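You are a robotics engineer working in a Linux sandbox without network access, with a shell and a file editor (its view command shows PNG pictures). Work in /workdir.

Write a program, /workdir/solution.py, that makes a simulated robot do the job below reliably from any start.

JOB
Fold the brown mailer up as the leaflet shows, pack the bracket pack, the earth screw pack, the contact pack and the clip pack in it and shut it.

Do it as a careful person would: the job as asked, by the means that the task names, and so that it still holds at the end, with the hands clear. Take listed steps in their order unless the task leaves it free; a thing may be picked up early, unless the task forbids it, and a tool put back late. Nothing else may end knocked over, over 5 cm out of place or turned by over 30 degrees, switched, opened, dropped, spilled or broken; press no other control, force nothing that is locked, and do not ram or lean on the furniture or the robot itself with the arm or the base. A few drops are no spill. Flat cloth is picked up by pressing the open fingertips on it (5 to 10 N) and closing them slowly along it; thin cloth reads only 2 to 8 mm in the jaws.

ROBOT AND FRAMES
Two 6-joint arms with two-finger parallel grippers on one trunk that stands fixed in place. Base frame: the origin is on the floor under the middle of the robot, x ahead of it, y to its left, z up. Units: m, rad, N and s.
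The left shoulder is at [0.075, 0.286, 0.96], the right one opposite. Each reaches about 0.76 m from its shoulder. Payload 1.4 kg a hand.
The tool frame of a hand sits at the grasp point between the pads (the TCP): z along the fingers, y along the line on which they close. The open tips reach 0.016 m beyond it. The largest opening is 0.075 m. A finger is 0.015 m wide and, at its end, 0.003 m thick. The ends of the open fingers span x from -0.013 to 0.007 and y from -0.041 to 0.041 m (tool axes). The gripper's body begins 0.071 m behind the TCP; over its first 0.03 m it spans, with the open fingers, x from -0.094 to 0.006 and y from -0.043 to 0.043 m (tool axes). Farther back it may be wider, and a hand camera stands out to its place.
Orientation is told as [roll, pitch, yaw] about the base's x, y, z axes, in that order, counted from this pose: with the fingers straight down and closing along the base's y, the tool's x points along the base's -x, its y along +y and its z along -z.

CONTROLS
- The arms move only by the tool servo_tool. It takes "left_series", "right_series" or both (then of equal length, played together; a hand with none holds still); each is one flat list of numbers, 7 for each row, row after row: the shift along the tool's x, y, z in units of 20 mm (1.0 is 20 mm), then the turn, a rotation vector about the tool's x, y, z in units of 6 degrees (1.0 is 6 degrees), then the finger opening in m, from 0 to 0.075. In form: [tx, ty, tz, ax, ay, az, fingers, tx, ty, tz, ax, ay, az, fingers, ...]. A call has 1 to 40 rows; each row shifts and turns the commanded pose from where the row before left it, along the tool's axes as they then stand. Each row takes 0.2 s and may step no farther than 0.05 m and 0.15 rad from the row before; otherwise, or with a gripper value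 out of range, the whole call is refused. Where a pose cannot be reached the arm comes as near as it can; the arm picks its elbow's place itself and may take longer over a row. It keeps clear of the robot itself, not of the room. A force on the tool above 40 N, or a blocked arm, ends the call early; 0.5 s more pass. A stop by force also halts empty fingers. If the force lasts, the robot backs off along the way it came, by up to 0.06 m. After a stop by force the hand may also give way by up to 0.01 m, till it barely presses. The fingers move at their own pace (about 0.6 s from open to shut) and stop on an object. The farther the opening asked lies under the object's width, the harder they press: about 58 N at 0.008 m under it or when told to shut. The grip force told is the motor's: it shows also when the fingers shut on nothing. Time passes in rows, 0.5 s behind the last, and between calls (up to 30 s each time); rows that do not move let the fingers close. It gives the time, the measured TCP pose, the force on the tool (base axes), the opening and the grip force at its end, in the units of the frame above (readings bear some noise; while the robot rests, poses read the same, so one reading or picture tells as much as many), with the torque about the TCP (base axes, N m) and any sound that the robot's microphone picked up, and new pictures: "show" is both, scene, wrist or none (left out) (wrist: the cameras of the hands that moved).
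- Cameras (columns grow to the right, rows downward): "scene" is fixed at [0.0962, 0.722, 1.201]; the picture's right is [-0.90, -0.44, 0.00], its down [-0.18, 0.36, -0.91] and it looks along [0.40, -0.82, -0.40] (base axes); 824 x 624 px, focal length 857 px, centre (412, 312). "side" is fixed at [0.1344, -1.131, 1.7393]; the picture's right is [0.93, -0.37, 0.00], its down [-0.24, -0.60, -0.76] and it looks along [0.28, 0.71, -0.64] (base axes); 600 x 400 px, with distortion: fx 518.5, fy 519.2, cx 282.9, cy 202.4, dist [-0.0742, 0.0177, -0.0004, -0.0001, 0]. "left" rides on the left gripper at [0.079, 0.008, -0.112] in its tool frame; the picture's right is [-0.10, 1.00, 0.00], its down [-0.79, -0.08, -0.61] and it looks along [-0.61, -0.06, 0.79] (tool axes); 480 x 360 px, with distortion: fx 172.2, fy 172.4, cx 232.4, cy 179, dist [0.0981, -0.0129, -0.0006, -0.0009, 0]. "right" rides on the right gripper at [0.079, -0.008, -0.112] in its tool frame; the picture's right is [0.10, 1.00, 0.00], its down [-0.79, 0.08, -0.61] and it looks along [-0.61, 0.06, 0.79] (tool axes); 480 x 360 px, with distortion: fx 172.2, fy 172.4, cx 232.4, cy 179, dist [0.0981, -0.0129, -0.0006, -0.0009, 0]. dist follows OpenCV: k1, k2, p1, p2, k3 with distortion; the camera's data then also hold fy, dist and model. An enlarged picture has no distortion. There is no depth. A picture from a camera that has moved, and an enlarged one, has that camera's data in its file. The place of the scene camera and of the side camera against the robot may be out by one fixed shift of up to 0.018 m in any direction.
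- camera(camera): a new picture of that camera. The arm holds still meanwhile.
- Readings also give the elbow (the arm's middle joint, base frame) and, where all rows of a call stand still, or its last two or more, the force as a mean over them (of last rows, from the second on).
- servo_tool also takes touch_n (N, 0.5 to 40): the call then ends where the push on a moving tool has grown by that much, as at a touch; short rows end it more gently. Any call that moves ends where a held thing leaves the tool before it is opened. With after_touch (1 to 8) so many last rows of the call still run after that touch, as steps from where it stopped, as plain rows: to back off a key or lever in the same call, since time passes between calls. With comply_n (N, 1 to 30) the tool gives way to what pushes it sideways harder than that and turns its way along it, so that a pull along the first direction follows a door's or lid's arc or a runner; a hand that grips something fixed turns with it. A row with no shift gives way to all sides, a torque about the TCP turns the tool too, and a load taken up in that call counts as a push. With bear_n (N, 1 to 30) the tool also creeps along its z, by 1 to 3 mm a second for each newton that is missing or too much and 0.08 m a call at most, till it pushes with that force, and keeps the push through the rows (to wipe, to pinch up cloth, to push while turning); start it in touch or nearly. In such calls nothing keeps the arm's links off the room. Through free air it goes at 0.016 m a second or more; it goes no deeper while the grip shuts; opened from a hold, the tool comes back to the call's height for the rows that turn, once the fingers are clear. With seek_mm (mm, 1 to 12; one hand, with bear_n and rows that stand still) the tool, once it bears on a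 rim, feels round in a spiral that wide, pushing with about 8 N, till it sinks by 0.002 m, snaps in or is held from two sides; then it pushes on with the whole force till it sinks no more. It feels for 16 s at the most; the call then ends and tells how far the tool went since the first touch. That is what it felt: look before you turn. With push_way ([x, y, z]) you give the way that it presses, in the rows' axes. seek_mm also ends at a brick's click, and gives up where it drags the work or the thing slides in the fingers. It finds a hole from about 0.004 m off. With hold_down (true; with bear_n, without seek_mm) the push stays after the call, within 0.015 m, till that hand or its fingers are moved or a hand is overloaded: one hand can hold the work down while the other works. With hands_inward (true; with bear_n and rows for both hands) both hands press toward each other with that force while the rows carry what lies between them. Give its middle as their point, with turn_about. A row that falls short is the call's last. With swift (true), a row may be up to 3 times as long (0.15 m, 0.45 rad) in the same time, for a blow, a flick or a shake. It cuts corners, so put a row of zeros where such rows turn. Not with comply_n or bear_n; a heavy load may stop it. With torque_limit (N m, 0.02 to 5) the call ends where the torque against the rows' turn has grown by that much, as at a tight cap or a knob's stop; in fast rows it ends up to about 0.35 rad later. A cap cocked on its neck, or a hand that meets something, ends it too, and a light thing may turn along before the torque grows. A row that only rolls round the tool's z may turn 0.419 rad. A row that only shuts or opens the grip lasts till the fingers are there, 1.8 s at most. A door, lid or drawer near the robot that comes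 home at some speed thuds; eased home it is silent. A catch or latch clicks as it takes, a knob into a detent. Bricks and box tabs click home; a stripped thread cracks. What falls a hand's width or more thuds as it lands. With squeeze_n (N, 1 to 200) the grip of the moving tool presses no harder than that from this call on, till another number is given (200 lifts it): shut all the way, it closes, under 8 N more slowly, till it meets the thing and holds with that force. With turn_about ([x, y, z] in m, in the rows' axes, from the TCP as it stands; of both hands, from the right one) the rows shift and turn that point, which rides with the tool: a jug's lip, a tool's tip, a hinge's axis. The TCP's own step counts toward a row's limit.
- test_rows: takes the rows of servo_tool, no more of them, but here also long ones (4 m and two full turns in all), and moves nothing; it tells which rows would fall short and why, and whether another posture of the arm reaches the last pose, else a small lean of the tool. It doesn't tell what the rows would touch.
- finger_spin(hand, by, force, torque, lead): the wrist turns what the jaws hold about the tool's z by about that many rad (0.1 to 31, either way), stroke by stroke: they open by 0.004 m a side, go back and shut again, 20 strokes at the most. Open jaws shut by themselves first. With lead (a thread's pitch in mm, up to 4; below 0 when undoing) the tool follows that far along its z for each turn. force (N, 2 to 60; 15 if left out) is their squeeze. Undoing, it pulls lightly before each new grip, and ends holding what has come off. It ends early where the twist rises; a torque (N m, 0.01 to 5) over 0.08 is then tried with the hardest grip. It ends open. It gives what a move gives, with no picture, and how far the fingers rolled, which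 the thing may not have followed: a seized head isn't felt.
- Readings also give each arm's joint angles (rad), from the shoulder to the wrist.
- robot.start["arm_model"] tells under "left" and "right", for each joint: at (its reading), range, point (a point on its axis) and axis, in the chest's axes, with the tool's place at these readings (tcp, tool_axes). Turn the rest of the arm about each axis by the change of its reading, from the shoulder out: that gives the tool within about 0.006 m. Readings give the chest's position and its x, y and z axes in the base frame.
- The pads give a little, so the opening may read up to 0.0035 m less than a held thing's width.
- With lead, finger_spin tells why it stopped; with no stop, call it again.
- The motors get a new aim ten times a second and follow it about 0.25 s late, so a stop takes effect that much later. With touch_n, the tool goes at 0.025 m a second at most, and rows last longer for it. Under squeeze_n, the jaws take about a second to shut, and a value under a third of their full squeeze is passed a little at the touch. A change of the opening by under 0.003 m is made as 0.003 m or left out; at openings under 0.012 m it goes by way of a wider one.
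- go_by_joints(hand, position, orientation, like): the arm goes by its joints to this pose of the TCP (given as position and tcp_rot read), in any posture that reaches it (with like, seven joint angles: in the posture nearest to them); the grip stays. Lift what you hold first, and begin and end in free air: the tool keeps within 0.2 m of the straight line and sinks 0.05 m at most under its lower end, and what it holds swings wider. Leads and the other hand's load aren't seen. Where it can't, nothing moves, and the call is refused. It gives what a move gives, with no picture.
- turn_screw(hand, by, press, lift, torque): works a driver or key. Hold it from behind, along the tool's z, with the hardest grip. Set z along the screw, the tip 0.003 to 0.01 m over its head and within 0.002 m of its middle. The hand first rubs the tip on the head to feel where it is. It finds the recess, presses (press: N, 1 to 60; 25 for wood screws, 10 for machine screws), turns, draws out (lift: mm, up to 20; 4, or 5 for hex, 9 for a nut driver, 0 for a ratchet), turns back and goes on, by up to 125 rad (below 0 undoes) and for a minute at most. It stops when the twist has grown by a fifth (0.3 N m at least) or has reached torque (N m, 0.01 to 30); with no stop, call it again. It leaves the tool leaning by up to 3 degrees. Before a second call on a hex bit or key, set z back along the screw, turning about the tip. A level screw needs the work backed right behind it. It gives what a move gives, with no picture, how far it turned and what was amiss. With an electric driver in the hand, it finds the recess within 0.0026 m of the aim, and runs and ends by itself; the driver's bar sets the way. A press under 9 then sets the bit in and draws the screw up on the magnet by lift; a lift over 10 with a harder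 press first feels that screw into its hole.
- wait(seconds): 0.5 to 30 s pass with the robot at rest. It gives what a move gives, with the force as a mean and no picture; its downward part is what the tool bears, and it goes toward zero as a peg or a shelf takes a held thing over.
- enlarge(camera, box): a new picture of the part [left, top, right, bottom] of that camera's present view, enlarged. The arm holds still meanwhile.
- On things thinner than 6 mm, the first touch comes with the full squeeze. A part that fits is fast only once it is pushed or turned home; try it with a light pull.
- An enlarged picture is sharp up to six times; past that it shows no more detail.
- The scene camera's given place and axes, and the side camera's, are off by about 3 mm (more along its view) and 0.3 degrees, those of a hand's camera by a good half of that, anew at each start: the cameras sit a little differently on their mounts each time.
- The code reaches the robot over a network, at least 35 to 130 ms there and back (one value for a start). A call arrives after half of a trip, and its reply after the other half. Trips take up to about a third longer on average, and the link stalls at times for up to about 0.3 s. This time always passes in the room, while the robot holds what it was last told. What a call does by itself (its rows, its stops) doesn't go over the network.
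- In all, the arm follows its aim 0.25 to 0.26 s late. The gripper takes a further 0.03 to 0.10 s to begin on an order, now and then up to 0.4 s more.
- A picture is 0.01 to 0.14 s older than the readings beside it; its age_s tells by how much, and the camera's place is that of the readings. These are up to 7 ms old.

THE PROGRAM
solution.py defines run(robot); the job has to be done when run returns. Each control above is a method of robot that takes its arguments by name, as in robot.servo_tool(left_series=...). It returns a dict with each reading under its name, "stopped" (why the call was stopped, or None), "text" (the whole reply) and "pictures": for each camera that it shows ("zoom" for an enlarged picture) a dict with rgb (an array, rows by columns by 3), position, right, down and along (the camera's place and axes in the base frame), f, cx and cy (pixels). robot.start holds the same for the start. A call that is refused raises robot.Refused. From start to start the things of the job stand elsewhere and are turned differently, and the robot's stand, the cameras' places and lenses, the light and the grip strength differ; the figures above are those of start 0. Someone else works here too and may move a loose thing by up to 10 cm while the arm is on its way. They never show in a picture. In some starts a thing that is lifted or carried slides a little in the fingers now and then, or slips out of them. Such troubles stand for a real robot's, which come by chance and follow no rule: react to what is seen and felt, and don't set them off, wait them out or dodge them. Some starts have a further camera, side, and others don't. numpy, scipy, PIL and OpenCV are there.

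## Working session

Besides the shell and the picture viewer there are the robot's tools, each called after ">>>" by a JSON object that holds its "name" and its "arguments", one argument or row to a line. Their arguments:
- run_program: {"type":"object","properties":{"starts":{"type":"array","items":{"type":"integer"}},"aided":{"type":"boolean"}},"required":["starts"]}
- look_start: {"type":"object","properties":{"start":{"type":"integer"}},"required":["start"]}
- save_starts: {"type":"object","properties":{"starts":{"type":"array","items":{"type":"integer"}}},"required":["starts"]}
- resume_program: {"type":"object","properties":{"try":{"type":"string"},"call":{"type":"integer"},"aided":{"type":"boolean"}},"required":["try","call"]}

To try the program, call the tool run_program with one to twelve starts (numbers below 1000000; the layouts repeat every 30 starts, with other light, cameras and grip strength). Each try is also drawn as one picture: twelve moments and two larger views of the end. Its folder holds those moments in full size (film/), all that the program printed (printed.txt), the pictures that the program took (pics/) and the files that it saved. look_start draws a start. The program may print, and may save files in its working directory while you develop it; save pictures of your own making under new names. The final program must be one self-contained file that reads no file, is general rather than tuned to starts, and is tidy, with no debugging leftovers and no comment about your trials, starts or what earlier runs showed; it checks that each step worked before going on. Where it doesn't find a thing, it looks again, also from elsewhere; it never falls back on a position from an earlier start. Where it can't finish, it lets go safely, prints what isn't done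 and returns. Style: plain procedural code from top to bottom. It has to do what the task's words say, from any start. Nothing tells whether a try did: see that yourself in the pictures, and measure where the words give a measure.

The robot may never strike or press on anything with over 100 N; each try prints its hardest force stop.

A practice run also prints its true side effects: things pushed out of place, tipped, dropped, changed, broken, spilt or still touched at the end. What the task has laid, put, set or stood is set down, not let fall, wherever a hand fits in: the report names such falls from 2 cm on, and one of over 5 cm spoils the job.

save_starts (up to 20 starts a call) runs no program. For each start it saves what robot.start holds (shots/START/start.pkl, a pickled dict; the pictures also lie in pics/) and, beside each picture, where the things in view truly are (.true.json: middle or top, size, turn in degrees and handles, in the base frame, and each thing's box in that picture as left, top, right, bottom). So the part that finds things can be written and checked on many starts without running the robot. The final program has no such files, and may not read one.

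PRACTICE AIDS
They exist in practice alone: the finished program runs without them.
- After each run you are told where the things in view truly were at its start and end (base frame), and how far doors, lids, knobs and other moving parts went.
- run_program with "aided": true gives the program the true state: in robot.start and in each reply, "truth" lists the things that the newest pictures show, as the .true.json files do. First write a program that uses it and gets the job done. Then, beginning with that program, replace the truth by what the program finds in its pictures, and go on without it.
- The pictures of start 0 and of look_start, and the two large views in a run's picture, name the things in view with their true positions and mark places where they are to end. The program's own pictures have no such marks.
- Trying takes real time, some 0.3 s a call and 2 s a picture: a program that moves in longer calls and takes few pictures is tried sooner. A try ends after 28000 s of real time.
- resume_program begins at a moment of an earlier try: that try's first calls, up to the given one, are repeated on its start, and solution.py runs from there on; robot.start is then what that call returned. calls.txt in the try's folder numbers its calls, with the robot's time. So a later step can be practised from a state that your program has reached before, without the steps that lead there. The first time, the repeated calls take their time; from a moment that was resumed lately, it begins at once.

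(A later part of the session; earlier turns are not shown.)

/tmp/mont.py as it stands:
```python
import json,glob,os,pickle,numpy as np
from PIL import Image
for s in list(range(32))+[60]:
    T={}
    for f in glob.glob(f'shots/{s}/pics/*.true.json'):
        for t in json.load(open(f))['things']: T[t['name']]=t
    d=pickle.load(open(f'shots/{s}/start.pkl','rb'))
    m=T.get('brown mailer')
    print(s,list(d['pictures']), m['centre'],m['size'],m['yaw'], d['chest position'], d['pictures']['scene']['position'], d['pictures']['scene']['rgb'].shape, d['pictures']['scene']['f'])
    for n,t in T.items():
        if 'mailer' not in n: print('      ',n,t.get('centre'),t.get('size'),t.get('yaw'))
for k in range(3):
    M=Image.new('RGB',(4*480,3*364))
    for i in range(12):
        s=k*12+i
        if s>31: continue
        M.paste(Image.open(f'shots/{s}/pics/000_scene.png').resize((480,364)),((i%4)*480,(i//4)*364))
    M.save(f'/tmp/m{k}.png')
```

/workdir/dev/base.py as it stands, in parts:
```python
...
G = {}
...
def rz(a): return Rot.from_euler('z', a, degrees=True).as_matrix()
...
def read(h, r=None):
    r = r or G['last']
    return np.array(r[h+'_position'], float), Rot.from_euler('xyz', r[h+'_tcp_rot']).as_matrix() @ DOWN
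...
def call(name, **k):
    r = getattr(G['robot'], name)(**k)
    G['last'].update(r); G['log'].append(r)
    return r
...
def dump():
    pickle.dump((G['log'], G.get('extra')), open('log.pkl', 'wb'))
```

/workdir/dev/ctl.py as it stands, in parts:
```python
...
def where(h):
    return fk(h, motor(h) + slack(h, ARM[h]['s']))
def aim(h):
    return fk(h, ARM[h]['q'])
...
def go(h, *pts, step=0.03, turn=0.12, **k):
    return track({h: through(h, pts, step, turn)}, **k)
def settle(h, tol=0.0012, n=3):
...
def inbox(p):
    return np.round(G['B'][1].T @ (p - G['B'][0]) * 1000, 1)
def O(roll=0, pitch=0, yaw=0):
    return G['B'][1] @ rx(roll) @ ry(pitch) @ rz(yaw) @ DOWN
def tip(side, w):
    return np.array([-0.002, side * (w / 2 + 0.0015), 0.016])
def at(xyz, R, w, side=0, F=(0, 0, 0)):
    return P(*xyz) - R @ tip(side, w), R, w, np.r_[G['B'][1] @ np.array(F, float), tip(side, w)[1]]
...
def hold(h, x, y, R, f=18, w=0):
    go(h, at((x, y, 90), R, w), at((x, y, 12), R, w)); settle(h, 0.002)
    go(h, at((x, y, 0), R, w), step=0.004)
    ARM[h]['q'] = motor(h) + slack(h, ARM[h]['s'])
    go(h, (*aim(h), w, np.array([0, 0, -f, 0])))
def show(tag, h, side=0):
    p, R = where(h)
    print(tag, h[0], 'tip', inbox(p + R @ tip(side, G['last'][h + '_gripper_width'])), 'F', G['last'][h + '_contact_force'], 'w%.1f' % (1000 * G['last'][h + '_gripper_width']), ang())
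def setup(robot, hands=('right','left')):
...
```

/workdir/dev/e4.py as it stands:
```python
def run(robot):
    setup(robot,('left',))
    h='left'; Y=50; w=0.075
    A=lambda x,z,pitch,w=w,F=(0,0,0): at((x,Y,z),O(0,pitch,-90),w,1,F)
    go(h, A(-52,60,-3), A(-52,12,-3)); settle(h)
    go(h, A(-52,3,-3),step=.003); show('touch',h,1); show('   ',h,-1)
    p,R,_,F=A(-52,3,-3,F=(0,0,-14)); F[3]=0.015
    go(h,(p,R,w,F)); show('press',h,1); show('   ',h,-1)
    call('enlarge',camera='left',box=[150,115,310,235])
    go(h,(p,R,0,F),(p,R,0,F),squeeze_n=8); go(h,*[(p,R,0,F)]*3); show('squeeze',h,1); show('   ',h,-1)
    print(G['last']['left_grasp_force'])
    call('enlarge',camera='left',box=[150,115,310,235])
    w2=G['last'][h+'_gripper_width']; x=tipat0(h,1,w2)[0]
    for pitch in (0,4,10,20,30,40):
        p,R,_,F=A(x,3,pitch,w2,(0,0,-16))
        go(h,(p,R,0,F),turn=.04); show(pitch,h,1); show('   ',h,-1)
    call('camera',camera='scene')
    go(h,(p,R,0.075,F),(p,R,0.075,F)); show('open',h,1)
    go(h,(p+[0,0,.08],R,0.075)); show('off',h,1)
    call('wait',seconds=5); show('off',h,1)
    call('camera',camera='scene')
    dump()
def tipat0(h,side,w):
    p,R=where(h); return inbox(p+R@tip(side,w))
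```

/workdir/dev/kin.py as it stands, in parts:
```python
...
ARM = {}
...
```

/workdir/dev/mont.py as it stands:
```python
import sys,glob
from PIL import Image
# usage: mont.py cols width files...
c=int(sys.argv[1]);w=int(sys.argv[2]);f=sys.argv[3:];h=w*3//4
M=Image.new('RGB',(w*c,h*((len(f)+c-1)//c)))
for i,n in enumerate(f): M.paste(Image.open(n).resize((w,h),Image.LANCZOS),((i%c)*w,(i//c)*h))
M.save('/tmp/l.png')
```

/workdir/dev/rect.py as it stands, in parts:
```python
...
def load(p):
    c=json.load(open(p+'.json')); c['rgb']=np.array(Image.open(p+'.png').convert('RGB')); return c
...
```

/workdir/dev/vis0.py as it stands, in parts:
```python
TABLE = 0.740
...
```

>>> {"name": "run_program", "arguments": {
  "starts": [20],
  "aided": true
}}

```text
start 20: the program ran to its end; ended at 49 s after 30 calls; force stops 0; side effects: none; picture: runs/013_start20/film.png
truly, at the start (base frame, m): brown mailer middle [0.391, 0.021, 0.741], turned -93.0 degrees; bracket pack middle [0.426, 0.355, 0.752], turned -137.0 degrees; brown mailer inside top [0.395, 0.021, 0.743], turned -93.0 degrees; earth screw pack middle [0.582, 0.207, 0.749], turned -159.0 degrees; contact pack middle [0.422, -0.367, 0.75], turned -88.0 degrees; clip pack middle [0.504, -0.269, 0.749], turned 121.0 degrees; brown mailer left front ear middle [0.306, 0.153, 0.741], turned to -0.0 degrees (shut 90.0, open 0.0); brown mailer front wall middle [0.298, 0.026, 0.741], turned to 0.0 degrees (shut 90.0, open 0.0); brown mailer left outer wall middle [0.398, 0.156, 0.741], turned to 0.0 degrees (shut 90.0, open 0.0); brown mailer right front ear middle [0.293, -0.101, 0.741], turned to -0.0 degrees (shut 90.0, open 0.0); brown mailer left wall top middle [0.399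, 0.191, 0.741], turned to 0.0 degrees (shut 90.0, open 0.0); brown mailer right outer wall middle [0.384, -0.113, 0.741], turned to 0.0 degrees (shut 90.0, open 0.0); brown mailer right wall top middle [0.383, -0.148, 0.741], turned to 0.0 degrees (shut 90.0, open 0.0); brown mailer left inner wall middle [0.401, 0.225, 0.741], turned to 0.0 degrees (shut 90.0, open 0.0); brown mailer right inner wall middle [0.381, -0.182, 0.741], turned to 0.0 degrees (shut 90.0, open 0.0); brown mailer left back ear middle [0.489, 0.144, 0.741], turned to 0.0 degrees (shut 90.0, open 0.0)
truly, at the end (base frame, m): brown mailer middle [0.409, 0.011, 0.742], turned -94.0 degrees; bracket pack middle [0.426, 0.355, 0.752], turned -137.0 degrees; brown mailer inside top [0.413, 0.011, 0.743], turned -94.0 degrees; earth screw pack middle [0.582, 0.207, 0.749], turned -159.0 degrees; contact pack middle [0.422, -0.367, 0.75], turned -88.0 degrees; clip pack middle [0.504, -0.269, 0.749], turned 121.0 degrees; brown mailer front wall middle [0.317, 0.017, 0.743], turned to 2.2 degrees (shut 90.0, open 0.0); brown mailer left outer wall middle [0.419, 0.146, 0.742], turned to 0.0 degrees (shut 90.0, open 0.0); brown mailer back wall middle [0.502, 0.004, 0.742], turned to -0.0 degrees (shut 90.0, open 0.0); brown mailer left front ear middle [0.327, 0.144, 0.743], turned to 0.0 degrees (shut 90.0, open 0.0); brown mailer left wall top middle [0.421, 0.18, 0.742], turned to 0.0 degrees (shut 90.0, open 0.0); brown mailer left back ear middle [0.51, 0.132, 0.742], turned to 0.0 degrees (shut 90.0, open 0.0); brown mailer right outer wall middle [0.4, -0.124, 0.742], turned to 0.0 degrees (shut 90.0, open 0.0); brown mailer right front ear middle [0.309, -0.11, 0.743], turned to 0.0 degrees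 (shut 90.0, open 0.0); brown mailer left inner wall middle [0.424, 0.215, 0.742], turned to 0.0 degrees (shut 90.0, open 0.0); brown mailer right back ear middle [0.492, -0.123, 0.742], turned to 0.0 degrees (shut 90.0, open 0.0)
truly, parts that move: brown mailer left front ear turns from 90 (shut) to 0 (open) degrees: -0 at the start, -0 to -0 on the way, 0 at the end; brown mailer front wall turns from 90 (shut) to 0 (open) degrees: 0 at the start, 0 to 13.4 on the way, 2.2 at the end; brown mailer left outer wall turns from 90 (shut) to 0 (open) degrees: 0 at the start, 0 to 0.2 on the way, 0 at the end; brown mailer right front ear turns from 90 (shut) to 0 (open) degrees: -0 at the start, -0 to -0 on the way, 0 at the end; brown mailer left wall top turns from 90 (shut) to 0 (open) degrees: 0 at the start, 0 to 0 on the way, 0 at the end; brown mailer right outer wall turns from 90 (shut) to 0 (open) degrees: 0 at the start, 0 to 0.2 on the way, 0 at the end; brown mailer right wall top turns from 90 (shut) to 0 (open) degrees: 0 at the start, 0 to 0 on the way, 0 at the end; brown mailer left inner wall turns from 90 (shut) to 0 (open) degrees: 0 at the start, 0 to 0 on the way, 0 at the end
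F [3.5, -0.8, 19.7] w74.6  | [0.391, 0.021, 0.741] -93.0 t0
squeeze l tip [-58.4  48.3   3.2] F [0.3, -1.0, 21.0] w67.6  | [0.39, 0.022, 0.742] -93.0 t0
    l tip [-128.9   47.6    0.2] F [0.3, -1.0, 21.0] w67.6  | [0.39, 0.022, 0.742] -93.0 t0
8.5
0 l tip [-60.8  47.4   2.7] F [-3.5, 1.0, 17.1] w67.5 fwa=2.8 | [0.39, 0.022, 0.742] -93.0 t0
    l tip [-131.3   46.8    3. ] F [-3.5, 1.0, 17.1] w67.5 fwa=2.8 | [0.39, 0.022, 0.742] -93.0 t0
4 l tip [-60.7  47.6   2.8] F [-4.3, 2.0, 17.5] w67.3 fwa=6.8 | [0.39, 0.022, 0.742] -93.0 t0
    l tip [-130.8   47.     7.6] F [-4.3, 2.0, 17.5] w67.3 fwa=6.8 | [0.39, 0.022, 0.742] -93.0 t0
10 l tip [-60.2  47.8   2.9] F [-4.7, 0.6, 17.5] w67.1 fwa=13.4 | [0.39, 0.022, 0.741] -93.0 t0
    l tip [-129.3   47.4   15. ] F [-4.7, 0.6, 17.5] w67.1 fwa=13.4 | [0.39, 0.022, 0.741] -93.0 t0
20 l tip [-62.8  47.8   2.8] F [-2.3, 2.2, 14.5] w46.4 fwa=2.1 | [0.389, 0.021, 0.742] -93.0 t0
    l tip [-109.4   48.4   19.1] F [-2.3, 2.2, 14.5] w46.4 fwa=2.1 | [0.389, 0.021, 0.742] -93.0 t0
30 l tip [-66.9  47.4   3. ] F [-2.9, 3.8, 13.1] w19.2 fwa=2.1 | [0.386, 0.021, 0.742] -92.0 t0
    l tip [-86.7  47.9  13. ] F [-2.9, 3.8, 13.1] w19.2 fwa=2.1 | [0.386, 0.021, 0.742] -92.0 t0
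  IK short left [0.3184 0.0766 0.7779] 0.0029 [ 0.64  1.17  1.03  1.54  1.2  -1.09]
40 l tip [-70.7  46.8   2.5] F [-5.4, 3.0, 12.8] w0.0 fwa=2.1 | [0.384, 0.021, 0.742] -92.0 t0
    l tip [-73.2  46.9   4.2] F [-5.4, 3.0, 12.8] w0.0 fwa=2.1 | [0.384, 0.021, 0.742] -92.0 t0
  IK short left [0.3184 0.0766 0.7779] 0.0029 [ 0.64  1.17  1.03  1.54  1.2  -1.09]
  IK short left [0.3184 0.0766 0.7779] 0.0029 [ 0.64  1.17  1.03  1.54  1.2  -1.09]
  STOP stopped in row 2 (left hand): the arm was blocked (hand on something outside); the commanded pose is now the measured one []
open l tip [-68.1  46.2   5.8] F [-1.0, -0.5, 5.7] w74.1 fwa=2.2 | [0.388, 0.019, 0.742] -92.0 t0
  IK short left [0.3099 0.0725 0.7986] 0.0213 [ 0.64  1.14  1.02  1.54  1.16 -1.05]
  IK short left [0.312  0.0735 0.8134] 0.0334 [ 0.64  1.12  1.01  1.54  1.17 -1.06]
  IK short left [0.3142 0.0745 0.8283] 0.0472 [ 0.64  1.09  0.98  1.54  1.18 -1.07]
  IK short left [0.3163 0.0756 0.8431] 0.0633 [ 0.64  1.07  0.94  1.54  1.19 -1.08]
  IK short left [0.3184 0.0766 0.8579] 0.0827 [ 0.64  1.06  0.89  1.54  1.2  -1.09]
off l tip [18.5  4.3 60.3] F [0.0, 1.2, -1.7] w74.7 fwa=2.2 | [0.409, 0.011, 0.742] -94.0 t0
off l tip [18.   5.2 61.5] F [0.8, -0.2, -2.6] w74.7 fwa=2.2 | [0.409, 0.011, 0.742] -94.0 t0
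```

```bash
cd /workdir/dev
cat >> ctl.py <<'EOF'
def retruth():
    m = [t for t in G['last']['truth'] if t['name'] == 'brown mailer'][0]
    G['B'] = np.array([*m['centre'][:2], TABLE]), rz(m['yaw'] + 90)
def tipat0(h,side,w):
    p,R=where(h); return inbox(p+R@tip(side,w))
def here(h):
    return (*aim(h), ARM[h]['w'], ARM[h]['F'])
EOF
cat > e5.py <<'EOF'
def run(robot):
    setup(robot)
    h='left'; Y=70; w=0.075
    Rr=O(0,-45,90); C=lambda x,z,R=Rr: at((x,-60,z),R,0,0)
    A=lambda x,z,pitch,w=w,F=(0,0,0): at((x,Y,z),O(0,pitch,-90),w,1,F)
    go(h, A(-50,100,-3))
    go('right',C(-145,80),C(-140,8)); settle('right')
    go(h, A(-50,12,-3)); settle(h)
    go(h, A(-50,3,-3),step=.003)
    p,R,_,F=A(-50,3,-3,F=(0,0,-14)); F[3]=0.015
    go(h,(p,R,w,F))
    go(h,*[(p,R,0,F)]*5,squeeze_n=8); show('squeeze',h,1)
    w2=G['last'][h+'_gripper_width']; x=tipat0(h,1,w2)[0]
    p,R,_,F=A(x,3,9,w2,(0,0,-16))
    go(h,(p,R,0,F),turn=.04); show('lift',h,1)
    go('right',C(-130,4),C(-116,4),C(-112,12),step=.005); show('under','right')
    go(h,*[(p,R,0.075,F)]*3); go(h,(p+[0,0,.05],R,0.075)); show('off',h,1)
    retruth()
    hold(h,-15,45,O(-25,0,-60),22); show('hold',h)
    def arc(a,r=52,o=6): 
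        a=np.radians(a); return -61.5-r*np.cos(a)-o*np.sin(a), 3+r*np.sin(a)-o*np.cos(a)
    cur=10
    for top in (30,45,60,90,110):
        go('right',*[C(*arc(a)) for a in np.arange(cur,top+1,5)]); show(top,'right')
        if top==90: call('camera',camera='scene')
        go('right',*[C(*arc(a)) for a in np.arange(top,9,-10)],C(*arc(10))); show('   back','right')
        retruth()
    call('wait',seconds=10); show('wait','right')
    call('camera',camera='scene')
    dump()
EOF
cat base.py kin.py vis0.py ctl.py e5.py > ../solution.py
```

```text
(no output)
```

>>> {"name": "run_program", "arguments": {
  "starts": [20],
  "aided": true
}}

```text
start 20: the program ran to its end; ended at 88 s after 48 calls; force stops 0; side effects: so box is still touched; picture: runs/014_start20/film.png
truly, at the start (base frame, m): brown mailer middle [0.391, 0.021, 0.741], turned -93.0 degrees; bracket pack middle [0.426, 0.355, 0.752], turned -137.0 degrees; brown mailer inside top [0.395, 0.021, 0.743], turned -93.0 degrees; earth screw pack middle [0.582, 0.207, 0.749], turned -159.0 degrees; contact pack middle [0.422, -0.367, 0.75], turned -88.0 degrees; clip pack middle [0.504, -0.269, 0.749], turned 121.0 degrees; brown mailer left front ear middle [0.306, 0.153, 0.741], turned to -0.0 degrees (shut 90.0, open 0.0); brown mailer front wall middle [0.298, 0.026, 0.741], turned to 0.0 degrees (shut 90.0, open 0.0); brown mailer left outer wall middle [0.398, 0.156, 0.741], turned to 0.0 degrees (shut 90.0, open 0.0); brown mailer right front ear middle [0.293, -0.101, 0.741], turned to -0.0 degrees (shut 90.0, open 0.0); brown mailer left wall top middle [0.399, 0.191, 0.741], turned to 0.0 degrees (shut 90.0, open 0.0); brown mailer right outer wall middle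 [0.384, -0.113, 0.741], turned to 0.0 degrees (shut 90.0, open 0.0); brown mailer right wall top middle [0.383, -0.148, 0.741], turned to 0.0 degrees (shut 90.0, open 0.0); brown mailer left inner wall middle [0.401, 0.225, 0.741], turned to 0.0 degrees (shut 90.0, open 0.0); brown mailer right inner wall middle [0.381, -0.182, 0.741], turned to 0.0 degrees (shut 90.0, open 0.0); brown mailer left back ear middle [0.489, 0.144, 0.741], turned to 0.0 degrees (shut 90.0, open 0.0)
truly, at the end (base frame, m): brown mailer middle [0.39, 0.021, 0.741], turned -93.0 degrees; bracket pack middle [0.426, 0.355, 0.752], turned -137.0 degrees; brown mailer inside top [0.394, 0.021, 0.743], turned -93.0 degrees; earth screw pack middle [0.582, 0.207, 0.749], turned -159.0 degrees; contact pack middle [0.422, -0.367, 0.75], turned -88.0 degrees; clip pack middle [0.504, -0.269, 0.749], turned 121.0 degrees; brown mailer left outer wall middle [0.397, 0.156, 0.741], turned to 0.0 degrees (shut 90.0, open 0.0); brown mailer right front ear middle [0.293, -0.101, 0.742], turned to -0.0 degrees (shut 90.0, open 0.0); brown mailer front wall middle [0.298, 0.026, 0.742], turned to 0.1 degrees (shut 90.0, open 0.0); brown mailer left front ear middle [0.305, 0.153, 0.742], turned to 0.0 degrees (shut 90.0, open 0.0); brown mailer left wall top middle [0.398, 0.191, 0.742], turned to -0.0 degrees (shut 90.0, open 0.0); brown mailer back wall middle [0.483, 0.017, 0.742], turned to 0.0 degrees (shut 90.0, open 0.0); brown mailer left back ear middle [0.488, 0.144, 0.742], turned to 0.0 degrees (shut 90.0, open 0.0); brown mailer right outer wall middle [0.384, -0.113, 0.742], turned to 0.0 degrees (shut 90.0, open 0.0); brown mailer left inner wall middle [0.4, 0.225, 0.742], turned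 to -0.0 degrees (shut 90.0, open 0.0); brown mailer right wall top middle [0.382, -0.148, 0.742], turned to -0.0 degrees (shut 90.0, open 0.0)
truly, parts that move: brown mailer left front ear turns from 90 (shut) to 0 (open) degrees: -0 at the start, -0 to -0 on the way, 0 at the end; brown mailer front wall turns from 90 (shut) to 0 (open) degrees: 0 at the start, 0 to 12.8 on the way, 0.1 at the end; brown mailer left outer wall turns from 90 (shut) to 0 (open) degrees: 0 at the start, 0 to 0 on the way, 0 at the end; brown mailer right front ear turns from 90 (shut) to 0 (open) degrees: -0 at the start, -0 to -0 on the way, -0 at the end; brown mailer left wall top turns from 90 (shut) to 0 (open) degrees: 0 at the start, 0 to 0 on the way, -0 at the end; brown mailer right outer wall turns from 90 (shut) to 0 (open) degrees: 0 at the start, 0 to 0 on the way, 0 at the end; brown mailer right wall top turns from 90 (shut) to 0 (open) degrees: 0 at the start, 0 to 0 on the way, -0 at the end; brown mailer left inner wall turns from 90 (shut) to 0 (open) degrees: 0 at the start, 0 to 0 on the way, -0 at the end
row 1 (row 1: the arm would meet the robot's body; short by 0.042 m and 0.035 rad)"]
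30 r tip [-128.1  -60.8   55.2] F [-0.1, -3.8, 2.2] w0.0  | [0.39, 0.021, 0.741] -93.0 t0
  STOP None ["right hand out of reach, approached as far as the arm can: row 1 (row 1: the arm would meet the robot's body; short by 0.033 m and 0.035 rad)"]
   back r tip [-124.5  -63.1   54.9] F [1.5, -3.9, 2.5] w0.0  | [0.39, 0.021, 0.741] -93.0 t0
  STOP None ["right hand out of reach, approached as far as the arm can: row 1 (row 1: the arm would meet the robot's body; short by 0.033 m and 0.087 rad)"]
45 r tip [-127.   -59.6   55.2] F [0.9, -3.9, 2.9] w0.0  | [0.39, 0.021, 0.741] -93.0 t0
  STOP None ["right hand out of reach, approached as far as the arm can: row 1 (row 1: the arm would meet the robot's body; short by 0.028 m and 0.035 rad)"]
   back r tip [-124.   -60.7   53.9] F [-0.2, -4.2, 2.9] w0.0  | [0.39, 0.021, 0.741] -93.0 t0
  STOP None ["right hand out of reach, approached as far as the arm can: row 1 (row 1: the arm would meet the robot's body; short by 0.033 m and 0.087 rad)"]
60 r tip [-126.9  -58.4   54.9] F [-0.6, -5.0, 3.1] w0.0  | [0.39, 0.021, 0.741] -93.0 t0
  STOP None ["right hand out of reach, approached as far as the arm can: row 1 (row 1: the arm would meet the robot's body; short by 0.028 m and 0.052 rad)"]
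   back r tip [-124.   -60.5   53.9] F [1.1, -3.1, 2.9] w0.0  | [0.39, 0.021, 0.741] -93.0 t0
  STOP None ["right hand out of reach, approached as far as the arm can: row 1 (row 1: the arm would meet the robot's body; short by 0.031 m and 0.087 rad)"]
90 r tip [-126.9  -58.2   54.9] F [-0.5, -3.1, 3.3] w0.0  | [0.39, 0.021, 0.741] -93.0 t0
  STOP None ["right hand out of reach, approached as far as the arm can: row 5 (row 5: the arm would meet the robot's body; short by 0.005 m and 0.0 rad)"]
   back r tip [-89.7 -72.   38.3] F [0.2, -0.6, 2.9] w0.0  | [0.39, 0.021, 0.741] -93.0 t0
  STOP None ["right hand out of reach, approached as far as the arm can: row 1 (row 1: the arm would meet the robot's body; short by 0.03 m and 0.07 rad)"]
110 r tip [-93.1 -71.6  38.6] F [1.1, -0.7, 2.7] w0.0  | [0.39, 0.021, 0.741] -93.0 t0
  STOP None ["right hand out of reach, approached as far as the arm can: row 8 (row 8: the arm would meet the robot's body; short by 0.01 m and 0.035 rad)"]
   back r tip [-98.1 -78.5  44.9] F [0.6, 0.0, 1.1] w0.0  | [0.39, 0.021, 0.741] -93.0 t0
wait r tip [-98.9 -79.8  44.5] F [0.0, -0.8, 1.6] w0.0  | [0.39, 0.021, 0.741] -93.0 t0
```

```bash
cd /workdir; head -12 runs/014_start20/printed.txt | cut -c1-220; python - <<'EOF'
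import pickle
s=pickle.load(open('shots/20/start.pkl','rb'))
print(s.keys()); print(s['arm_model']['left'])
EOF
```

```text
right off [ 0.8  -1.75  3.93 -4.7   1.74 -0.28] [-0.5361  6.1689 -3.6185] rms 2.4437041903177508
left off [ 0.21  0.89 -1.57  2.12  1.15 -0.27] [ 1.3684 -0.8086  0.2308] rms 2.0312794354478223
  STOP None ["right hand out of reach, approached as far as the arm can: row 15 (row 15: the arm would meet the robot's body; short by 0.03 m and 0.122 rad)"]
squeeze l tip [-56.3  67.3   2.3] F [0.8, 0.2, 20.7] w68.4  | [0.391, 0.022, 0.742] -93.0 t0
lift l tip [-57.8  66.9   1.9] F [-5.0, 1.5, 16.9] w68.0 fwa=12.6 | [0.391, 0.022, 0.741] -93.0 t0
  STOP None ["right hand out of reach, approached as far as the arm can: row 15 (row 15: the arm would meet the robot's body; short by 0.004 m and 0.0 rad)"]
under r tip [-128.4  -61.2   55.2] F [0.0, -5.3, 3.3] w0.0 fwa=12.8 | [0.391, 0.022, 0.741] -93.0 t0
off l tip [-53.   64.9  51.3] F [-0.9, -0.1, -3.1] w74.9  | [0.391, 0.022, 0.742] -93.0 t0
hold l tip [-14.8  47.3   1.3] F [-0.9, -2.2, 24.4] w0.0  | [0.39, 0.021, 0.741] -93.0 t0
  STOP None ["right hand out of reach, approached as far as the arm can: row 1 (row 1: the arm would meet the robot's body; short by 0.042 m and 0.035 rad)"]
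30 r tip [-128.1  -60.8   55.2] F [-0.1, -3.8, 2.2] w0.0  | [0.39, 0.021, 0.741] -93.0 t0
  STOP None ["right hand out of reach, approached as far as the arm can: row 1 (row 1: the arm would meet the robot's body; short by 0.033 m and 0.035 rad)"]
dict_keys(['stopped', 'text', 't', 'left_position', 'left_tcp_rot', 'left_contact_force', 'left_wrist_torque', 'left_gripper_width', 'left_grasp_force', 'left_joint angles', 'left_elbow', 'right_position', 'right_tcp_rot', 'right_contact_force', 'right_wrist_torque', 'right_gripper_width', 'right_grasp_force', 'right_joint angles', 'right_elbow', 'chest position', 'chest axes', 'pictures', 'arm_model'])
{'at': [0.5791, 0.34191, 0.0, 1.53781, 1.24494, 1.568, 0.57264], 'range': [[-2.58309, 3.01942], [-1.53589, 2.05949], [0.0, 0.0], [0.03491, 3.05433], [-1.53589, 1.53589], [0.03491, 3.10669], [-2.05949, 2.05949]], 'point': [[0.06, 0.3, -0.0409], [0.0767, 0.289, 0.0], [0.0767, 0.289, 0.0], [0.1508, 0.2406, 0.2487], [0.3615, 0.1029, 0.2314], [0.3956, 0.0806, 0.158], [0.363, 0.1018, 0.1221]], 'axis': [[0.0, 0.0, -1.0], [0.5472, 0.837, 0.0], [0.0, 0.0, 0.0], [0.5472, 0.837, 0.0], [0.5472, 0.837, 0.0], [0.8369, -0.5471, 0.0169], [-0.0126, 0.0116, 0.9999]], 'slides': [False, False, False, False, False, False, False], 'tcp': [0.3206, 0.1006, -0.0095], 'tool_axes': [[-0.9999, 0.0063, -0.0127], [0.0065, 0.9999, -0.0116], [0.0126, -0.0116, -0.9999]]}
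```

View /workdir/runs/014_start20/film.png

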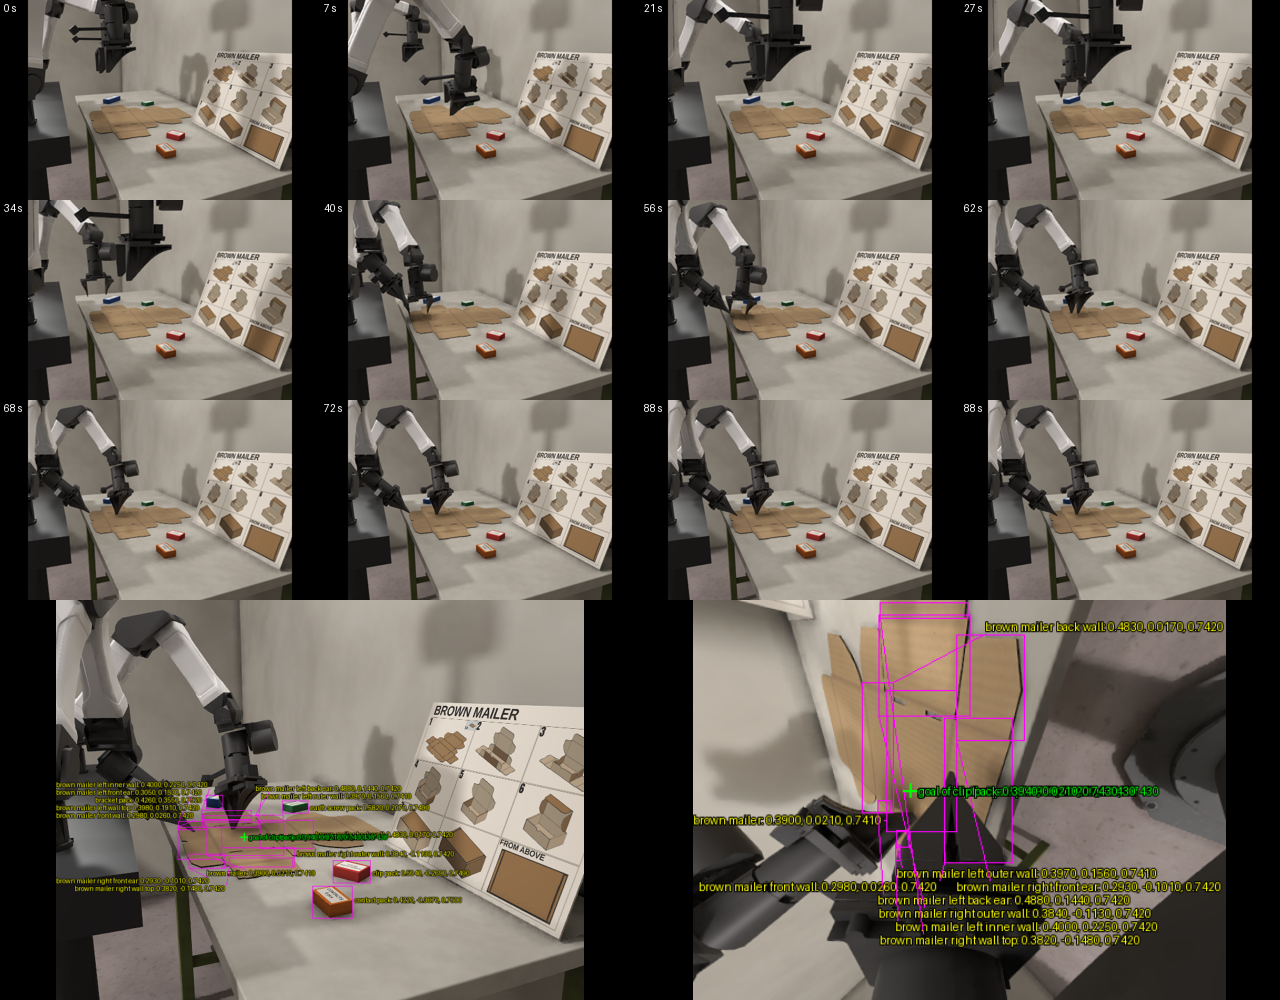

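```bash
cd /workdir; ls shots/*/pics/*side.png | tr '\n' ' '; python dev/mont.py 3 600 $(ls shots/*/pics/*side.png | head -6)
```

```text
shots/0/pics/000_side.png shots/1/pics/000_side.png shots/10/pics/000_side.png shots/11/pics/000_side.png shots/12/pics/000_side.png shots/13/pics/000_side.png shots/14/pics/000_side.png shots/15/pics/000_side.png shots/16/pics/000_side.png shots/17/pics/000_side.png shots/18/pics/000_side.png shots/19/pics/000_side.png shots/2/pics/000_side.png shots/20/pics/000_side.png shots/21/pics/000_side.png shots/22/pics/000_side.png shots/23/pics/000_side.png shots/24/pics/000_side.png shots/25/pics/000_side.png shots/26/pics/000_side.png shots/27/pics/000_side.png shots/28/pics/000_side.png shots/29/pics/000_side.png shots/3/pics/000_side.png shots/30/pics/000_side.png shots/31/pics/000_side.png shots/4/pics/000_side.png shots/5/pics/000_side.png shots/6/pics/000_side.png shots/60/pics/000_side.png shots/7/pics/000_side.png shots/8/pics/000_side.png shots/9/pics/000_side.png 
```

View /tmp/l.png

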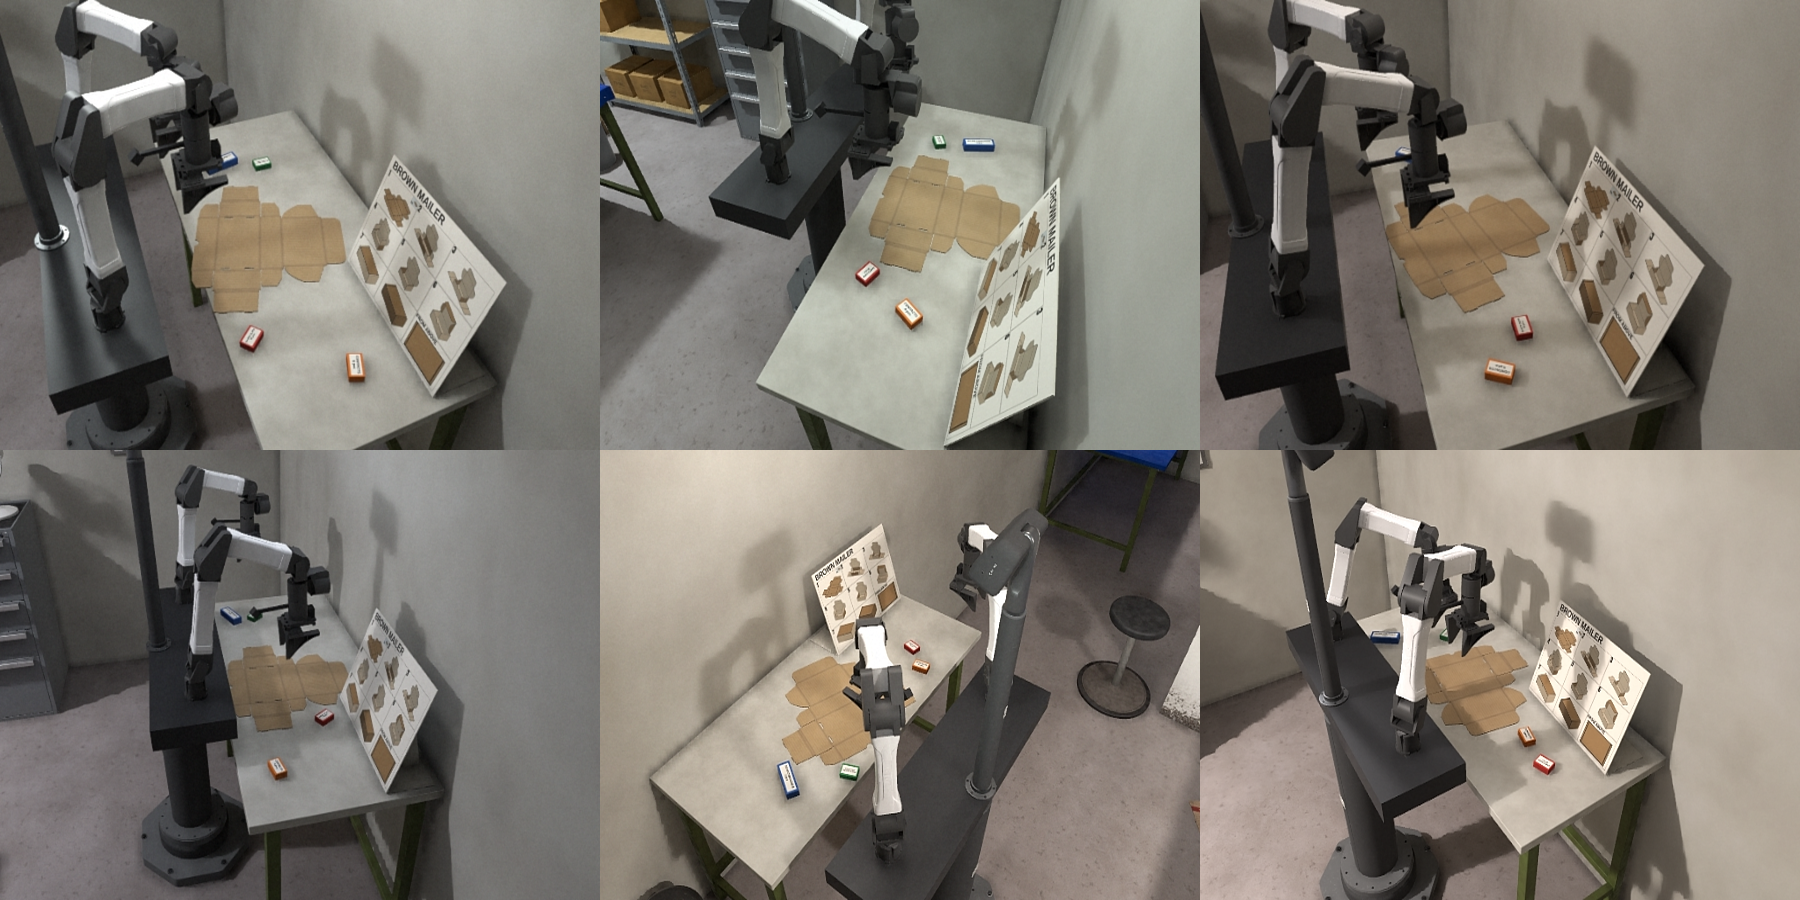

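```bash
cd /workdir/dev; pip list 2>/dev/null | tr -s ' ' | tr '\n' ';' ; cat > e6.py <<'EOF'
def pry(h,x,y,tops,N=10,D=22):
    w=0.075
    A=lambda y,z,roll,w=w,F=(0,0,0): at((x,y,z),O(roll,0,0),w,-1,F)
    go(h, A(y,70,-3), A(y,12,-3)); settle(h)
    go(h, A(y,3,-3),step=.003)
    p,R,_,F=A(y,3,-3,F=(0,0,-14)); F[3]=-0.02
    go(h,(p,R,w,F))
    go(h,*[(p,R,0,F)]*5,squeeze_n=N); show('squeeze',h,-1)
    w2=G['last'][h+'_gripper_width']; y=tipat0(h,-1,w2)[1]
    for roll in tops:
        p,R,_,F=A(y,3,roll,w2,(0,0,-D))
        go(h,(p,R,0,F),turn=.04); show(roll,h,-1)
        if G['last'][h+'_gripper_width']<w2-0.012: break
    call('camera',camera='scene')
    go(h,*[(p,R,0.075,F)]*3); show('open',h,-1)
    go(h,A(y,70,0)); show('off',h,-1)
def run(robot):
    setup(robot,('left',))
    pry('left',-92,86,(10,20,30,40,50,58))
    retruth()
    pry('left',0,162,(10,20,30,40,50,58))
    call('wait',seconds=10); show('wait','left')
    call('camera',camera='scene')
    dump()
EOF
cat base.py kin.py vis0.py ctl.py e6.py > ../solution.py
```

```text
(no output)
```

>>> {"name": "run_program", "arguments": {
  "starts": [20],
  "aided": true
}}

```text
start 20: the program ran to its end; ended at 76 s after 39 calls; force stops 0; side effects: none; picture: runs/015_start20/film.png
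truly, at the start (base frame, m): brown mailer middle [0.391, 0.021, 0.741], turned -93.0 degrees; bracket pack middle [0.426, 0.355, 0.752], turned -137.0 degrees; brown mailer inside top [0.395, 0.021, 0.743], turned -93.0 degrees; earth screw pack middle [0.582, 0.207, 0.749], turned -159.0 degrees; contact pack middle [0.422, -0.367, 0.75], turned -88.0 degrees; clip pack middle [0.504, -0.269, 0.749], turned 121.0 degrees; brown mailer left front ear middle [0.306, 0.153, 0.741], turned to -0.0 degrees (shut 90.0, open 0.0); brown mailer front wall middle [0.298, 0.026, 0.741], turned to 0.0 degrees (shut 90.0, open 0.0); brown mailer left outer wall middle [0.398, 0.156, 0.741], turned to 0.0 degrees (shut 90.0, open 0.0); brown mailer right front ear middle [0.293, -0.101, 0.741], turned to -0.0 degrees (shut 90.0, open 0.0); brown mailer left wall top middle [0.399, 0.191, 0.741], turned to 0.0 degrees (shut 90.0, open 0.0); brown mailer right outer wall middle [0.384, -0.113, 0.741], turned to 0.0 degrees (shut 90.0, open 0.0); brown mailer right wall top middle [0.383, -0.148, 0.741], turned to 0.0 degrees (shut 90.0, open 0.0); brown mailer left inner wall middle [0.401, 0.225, 0.741], turned to 0.0 degrees (shut 90.0, open 0.0); brown mailer right inner wall middle [0.381, -0.182, 0.741], turned to 0.0 degrees (shut 90.0, open 0.0); brown mailer left back ear middle [0.489, 0.144, 0.741], turned to 0.0 degrees (shut 90.0, open 0.0)
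truly, at the end (base frame, m): brown mailer middle [0.391, 0.02, 0.742], turned -93.0 degrees; bracket pack middle [0.426, 0.355, 0.752], turned -137.0 degrees; brown mailer inside top [0.395, 0.02, 0.743], turned -93.0 degrees; earth screw pack middle [0.582, 0.207, 0.749], turned -159.0 degrees; contact pack middle [0.422, -0.367, 0.75], turned -88.0 degrees; clip pack middle [0.504, -0.269, 0.749], turned 121.0 degrees; brown mailer left inner wall middle [0.401, 0.222, 0.753], turned to 22.5 degrees (shut 90.0, open 0.0); brown mailer left wall top middle [0.399, 0.19, 0.742], turned to -0.5 degrees (shut 90.0, open 0.0); brown mailer left outer wall middle [0.398, 0.155, 0.742], turned to 0.0 degrees (shut 90.0, open 0.0); brown mailer left front ear middle [0.306, 0.152, 0.745], turned to 6.4 degrees (shut 90.0, open 0.0); brown mailer left back ear middle [0.489, 0.143, 0.742], turned to 0.0 degrees (shut 90.0, open 0.0); brown mailer left lid wing middle [0.582, 0.127, 0.742], turned to 0.0 degrees (shut 90.0, open 0.0); brown mailer back wall middle [0.484, 0.016, 0.742], turned to -0.0 degrees (shut 90.0, open 0.0); brown mailer front wall middle [0.298, 0.025, 0.742], turned to 0.0 degrees (shut 90.0, open 0.0); brown mailer lid middle [0.575, 0.011, 0.742], turned to 0.0 degrees (shut 90.0, open 0.0); brown mailer right inner wall middle [0.381, -0.183, 0.742], turned to -0.0 degrees (shut 90.0, open 0.0)
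truly, parts that move: brown mailer left front ear turns from 90 (shut) to 0 (open) degrees: -0 at the start, -0 to 23.5 on the way, 6.4 at the end; brown mailer front wall turns from 90 (shut) to 0 (open) degrees: 0 at the start, 0 to 0 on the way, 0 at the end; brown mailer left outer wall turns from 90 (shut) to 0 (open) degrees: 0 at the start, -0.1 to 0 on the way, 0 at the end; brown mailer right front ear turns from 90 (shut) to 0 (open) degrees: -0 at the start, -0 to -0 on the way, 0 at the end; brown mailer left wall top turns from 90 (shut) to 0 (open) degrees: 0 at the start, -0.6 to 11.4 on the way, -0.5 at the end; brown mailer right outer wall turns from 90 (shut) to 0 (open) degrees: 0 at the start, 0 to 0 on the way, 0 at the end; brown mailer right wall top turns from 90 (shut) to 0 (open) degrees: 0 at the start, 0 to 0 on the way, 0 at the end; brown mailer left inner wall turns from 90 (shut) to 0 (open) degrees: 0 at the start, 0 to 51.7 on the way, 22.5 at the end
left off [ 0.21  0.77 -1.51  2.2   1.07 -0.32] [ 1.1112 -0.3027  0.4812] rms 2.061997031859165
squeeze l tip [-89.1  97.    1.4] F [1.3, -2.2, 19.9] w60.1  | [0.391, 0.025, 0.742] -93.0 t0
10 l tip [-88.7  98.2   1.8] F [-0.5, 2.8, 22.8] w59.7 lfea=12.7 | [0.391, 0.025, 0.742] -93.0 t0
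20 l tip [-89.1  97.3   1.7] F [-0.9, 3.4, 22.2] w59.2 lfea=23.5 | [0.391, 0.025, 0.742] -93.0 t0
30 l tip [-88.6 100.4   1.9] F [-2.7, 2.7, 21.0] w40.0 lfea=8.1 | [0.391, 0.024, 0.742] -93.0 t0
open l tip [-88.8 100.    1.7] F [-0.1, 0.8, 24.4] w73.7 lfea=8.1 | [0.391, 0.024, 0.742] -93.0 t0
off l tip [-87.   99.2  71. ] F [4.0, -2.7, -0.5] w75.0 lfea=6.4 | [0.391, 0.024, 0.742] -93.0 t0
squeeze l tip [  1.9 165.4   0.5] F [-0.5, 0.4, 18.5] w71.2 lfea=6.4 | [0.391, 0.025, 0.742] -93.0 t0
10 l tip [  1.6 166.    0.2] F [-2.7, 1.5, 21.6] w68.6 lfea=6.4 liwa=6.6 lwto=6.3 | [0.391, 0.025, 0.742] -93.0 t0
20 l tip [  1.4 164.9   0.6] F [-3.0, 2.8, 21.8] w68.1 lfea=6.4 liwa=12.0 lwto=11.4 | [0.391, 0.025, 0.741] -93.0 t0
30 l tip [  1.1 166.8   0.7] F [-3.4, 2.7, 22.0] w62.1 lfea=6.4 liwa=29.3 lwto=4.4 | [0.391, 0.023, 0.742] -93.0 t0
40 l tip [  0.6 166.    0.4] F [-3.9, 2.9, 22.3] w61.4 lfea=6.4 liwa=40.1 lwto=3.9 | [0.391, 0.023, 0.742] -93.0 t0
50 l tip [ -0.4 168.5   1. ] F [-1.2, 2.3, 19.7] w56.7 lfea=6.4 liwa=51.7 | [0.391, 0.021, 0.742] -93.0 t0
open l tip [ -0.3 168.2   0.3] F [-2.4, 2.6, 21.3] w73.1 lfea=6.4 liwa=22.5 | [0.391, 0.021, 0.741] -93.0 t0
off l tip [  3.1 169.4  68.6] F [6.3, -2.1, 0.0] w74.7 lfea=6.4 liwa=22.5 | [0.391, 0.02, 0.742] -93.0 t0
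wait l tip [  1.4 204.7  69.7] F [5.6, -2.0, -1.7] w74.7 lfea=6.4 liwa=22.5 | [0.391, 0.02, 0.742] -93.0 t0
```

```bash
cd /workdir; cut -c1-200 $(ls -d runs/* | tail -1)/printed.txt | head -14
```

```text
left off [ 0.21  0.77 -1.51  2.2   1.07 -0.32] [ 1.1112 -0.3027  0.4812] rms 2.061997031859165
squeeze l tip [-89.1  97.    1.4] F [1.3, -2.2, 19.9] w60.1  | [0.391, 0.025, 0.742] -93.0 t0
10 l tip [-88.7  98.2   1.8] F [-0.5, 2.8, 22.8] w59.7 lfea=12.7 | [0.391, 0.025, 0.742] -93.0 t0
20 l tip [-89.1  97.3   1.7] F [-0.9, 3.4, 22.2] w59.2 lfea=23.5 | [0.391, 0.025, 0.742] -93.0 t0
30 l tip [-88.6 100.4   1.9] F [-2.7, 2.7, 21.0] w40.0 lfea=8.1 | [0.391, 0.024, 0.742] -93.0 t0
open l tip [-88.8 100.    1.7] F [-0.1, 0.8, 24.4] w73.7 lfea=8.1 | [0.391, 0.024, 0.742] -93.0 t0
off l tip [-87.   99.2  71. ] F [4.0, -2.7, -0.5] w75.0 lfea=6.4 | [0.391, 0.024, 0.742] -93.0 t0
squeeze l tip [  1.9 165.4   0.5] F [-0.5, 0.4, 18.5] w71.2 lfea=6.4 | [0.391, 0.025, 0.742] -93.0 t0
10 l tip [  1.6 166.    0.2] F [-2.7, 1.5, 21.6] w68.6 lfea=6.4 liwa=6.6 lwto=6.3 | [0.391, 0.025, 0.742] -93.0 t0
20 l tip [  1.4 164.9   0.6] F [-3.0, 2.8, 21.8] w68.1 lfea=6.4 liwa=12.0 lwto=11.4 | [0.391, 0.025, 0.741] -93.0 t0
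30 l tip [  1.1 166.8   0.7] F [-3.4, 2.7, 22.0] w62.1 lfea=6.4 liwa=29.3 lwto=4.4 | [0.391, 0.023, 0.742] -93.0 t0
40 l tip [  0.6 166.    0.4] F [-3.9, 2.9, 22.3] w61.4 lfea=6.4 liwa=40.1 lwto=3.9 | [0.391, 0.023, 0.742] -93.0 t0
50 l tip [ -0.4 168.5   1. ] F [-1.2, 2.3, 19.7] w56.7 lfea=6.4 liwa=51.7 | [0.391, 0.021, 0.742] -93.0 t0
open l tip [ -0.3 168.2   0.3] F [-2.4, 2.6, 21.3] w73.1 lfea=6.4 liwa=22.5 | [0.391, 0.021, 0.741] -93.0 t0
```

```bash
cd /workdir/dev; tail -3 ../runs/015_start20/calls.txt | cut -c1-200
cat >> ctl.py <<'EOF'
def mark(name):
    import copy
    n = G.get('n0', 0) + len(G['log']) - 1
    G.setdefault('marks', {})[name] = copy.deepcopy((n, ARM, {k: v for k, v in G.items() if k not in ('robot', 'log', 'last', 'marks', 'n0')}))
    pickle.dump(G['marks'], open('marks.pkl', 'wb')); print('MARK', name, n)
def restore(robot):
    import base64
    n, arm, g = pickle.loads(base64.b64decode(STATE))
    G.update(g, robot=robot, last=dict(robot.start), log=[robot.start], n0=n); ARM.update(arm)
EOF
cat > mk.py <<'EOF'
import sys,pickle,base64,glob
s=''.join(open('/workdir/dev/'+f).read() for f in ('base.py','kin.py','vis0.py','ctl.py',sys.argv[1]+'.py'))
if len(sys.argv)>2:
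    d=glob.glob('/workdir/runs/%03d_*'%int(sys.argv[2]))[0]
    m=pickle.load(open(d+'/marks.pkl','rb'))[sys.argv[3]]
    s+='\nSTATE=%r\n'%base64.b64encode(pickle.dumps(m)); print(d,m[0])
open('/workdir/solution.py','w').write(s)
EOF
python - <<'EOF'
s=open('e6.py').read()
s=s[:s.index('def run')]+'''
def run(robot):
    setup(robot); mark('cal')
    go('right',at((0,0,120),O(30,0,50),0))
    pry('left',0,162,(20,40,50))
    retruth(); mark('pried')
    h='left'
    hold('right',0,20,O(30,0,60),22)
    R=O(-35,0,0); C=lambda y,z,R=R: at((0,y,z),R,0,0)
    def arc(a,r=50,o=6): 
        a=np.radians(a); return 173+r*np.cos(a)+o*np.sin(a), 3+r*np.sin(a)-o*np.cos(a)
    go(h,C(250,70),C(245,8),C(*arc(15)))
    for top in (60,90,120,150,175):
        go(h,*[C(*arc(a)) for a in np.arange(15,top+1,7.5)]); show(top,h)
        go(h,*[C(*arc(a)) for a in np.arange(top,14,-15)]); show('   back',h)
        retruth()
    call('camera',camera='scene')
    dump()
'''
open('e6.py','w').write(s)
EOF
python mk.py e6
```

```text
37 64.8 s servo_tool
38 75.4 s wait
39 75.6 s camera
```

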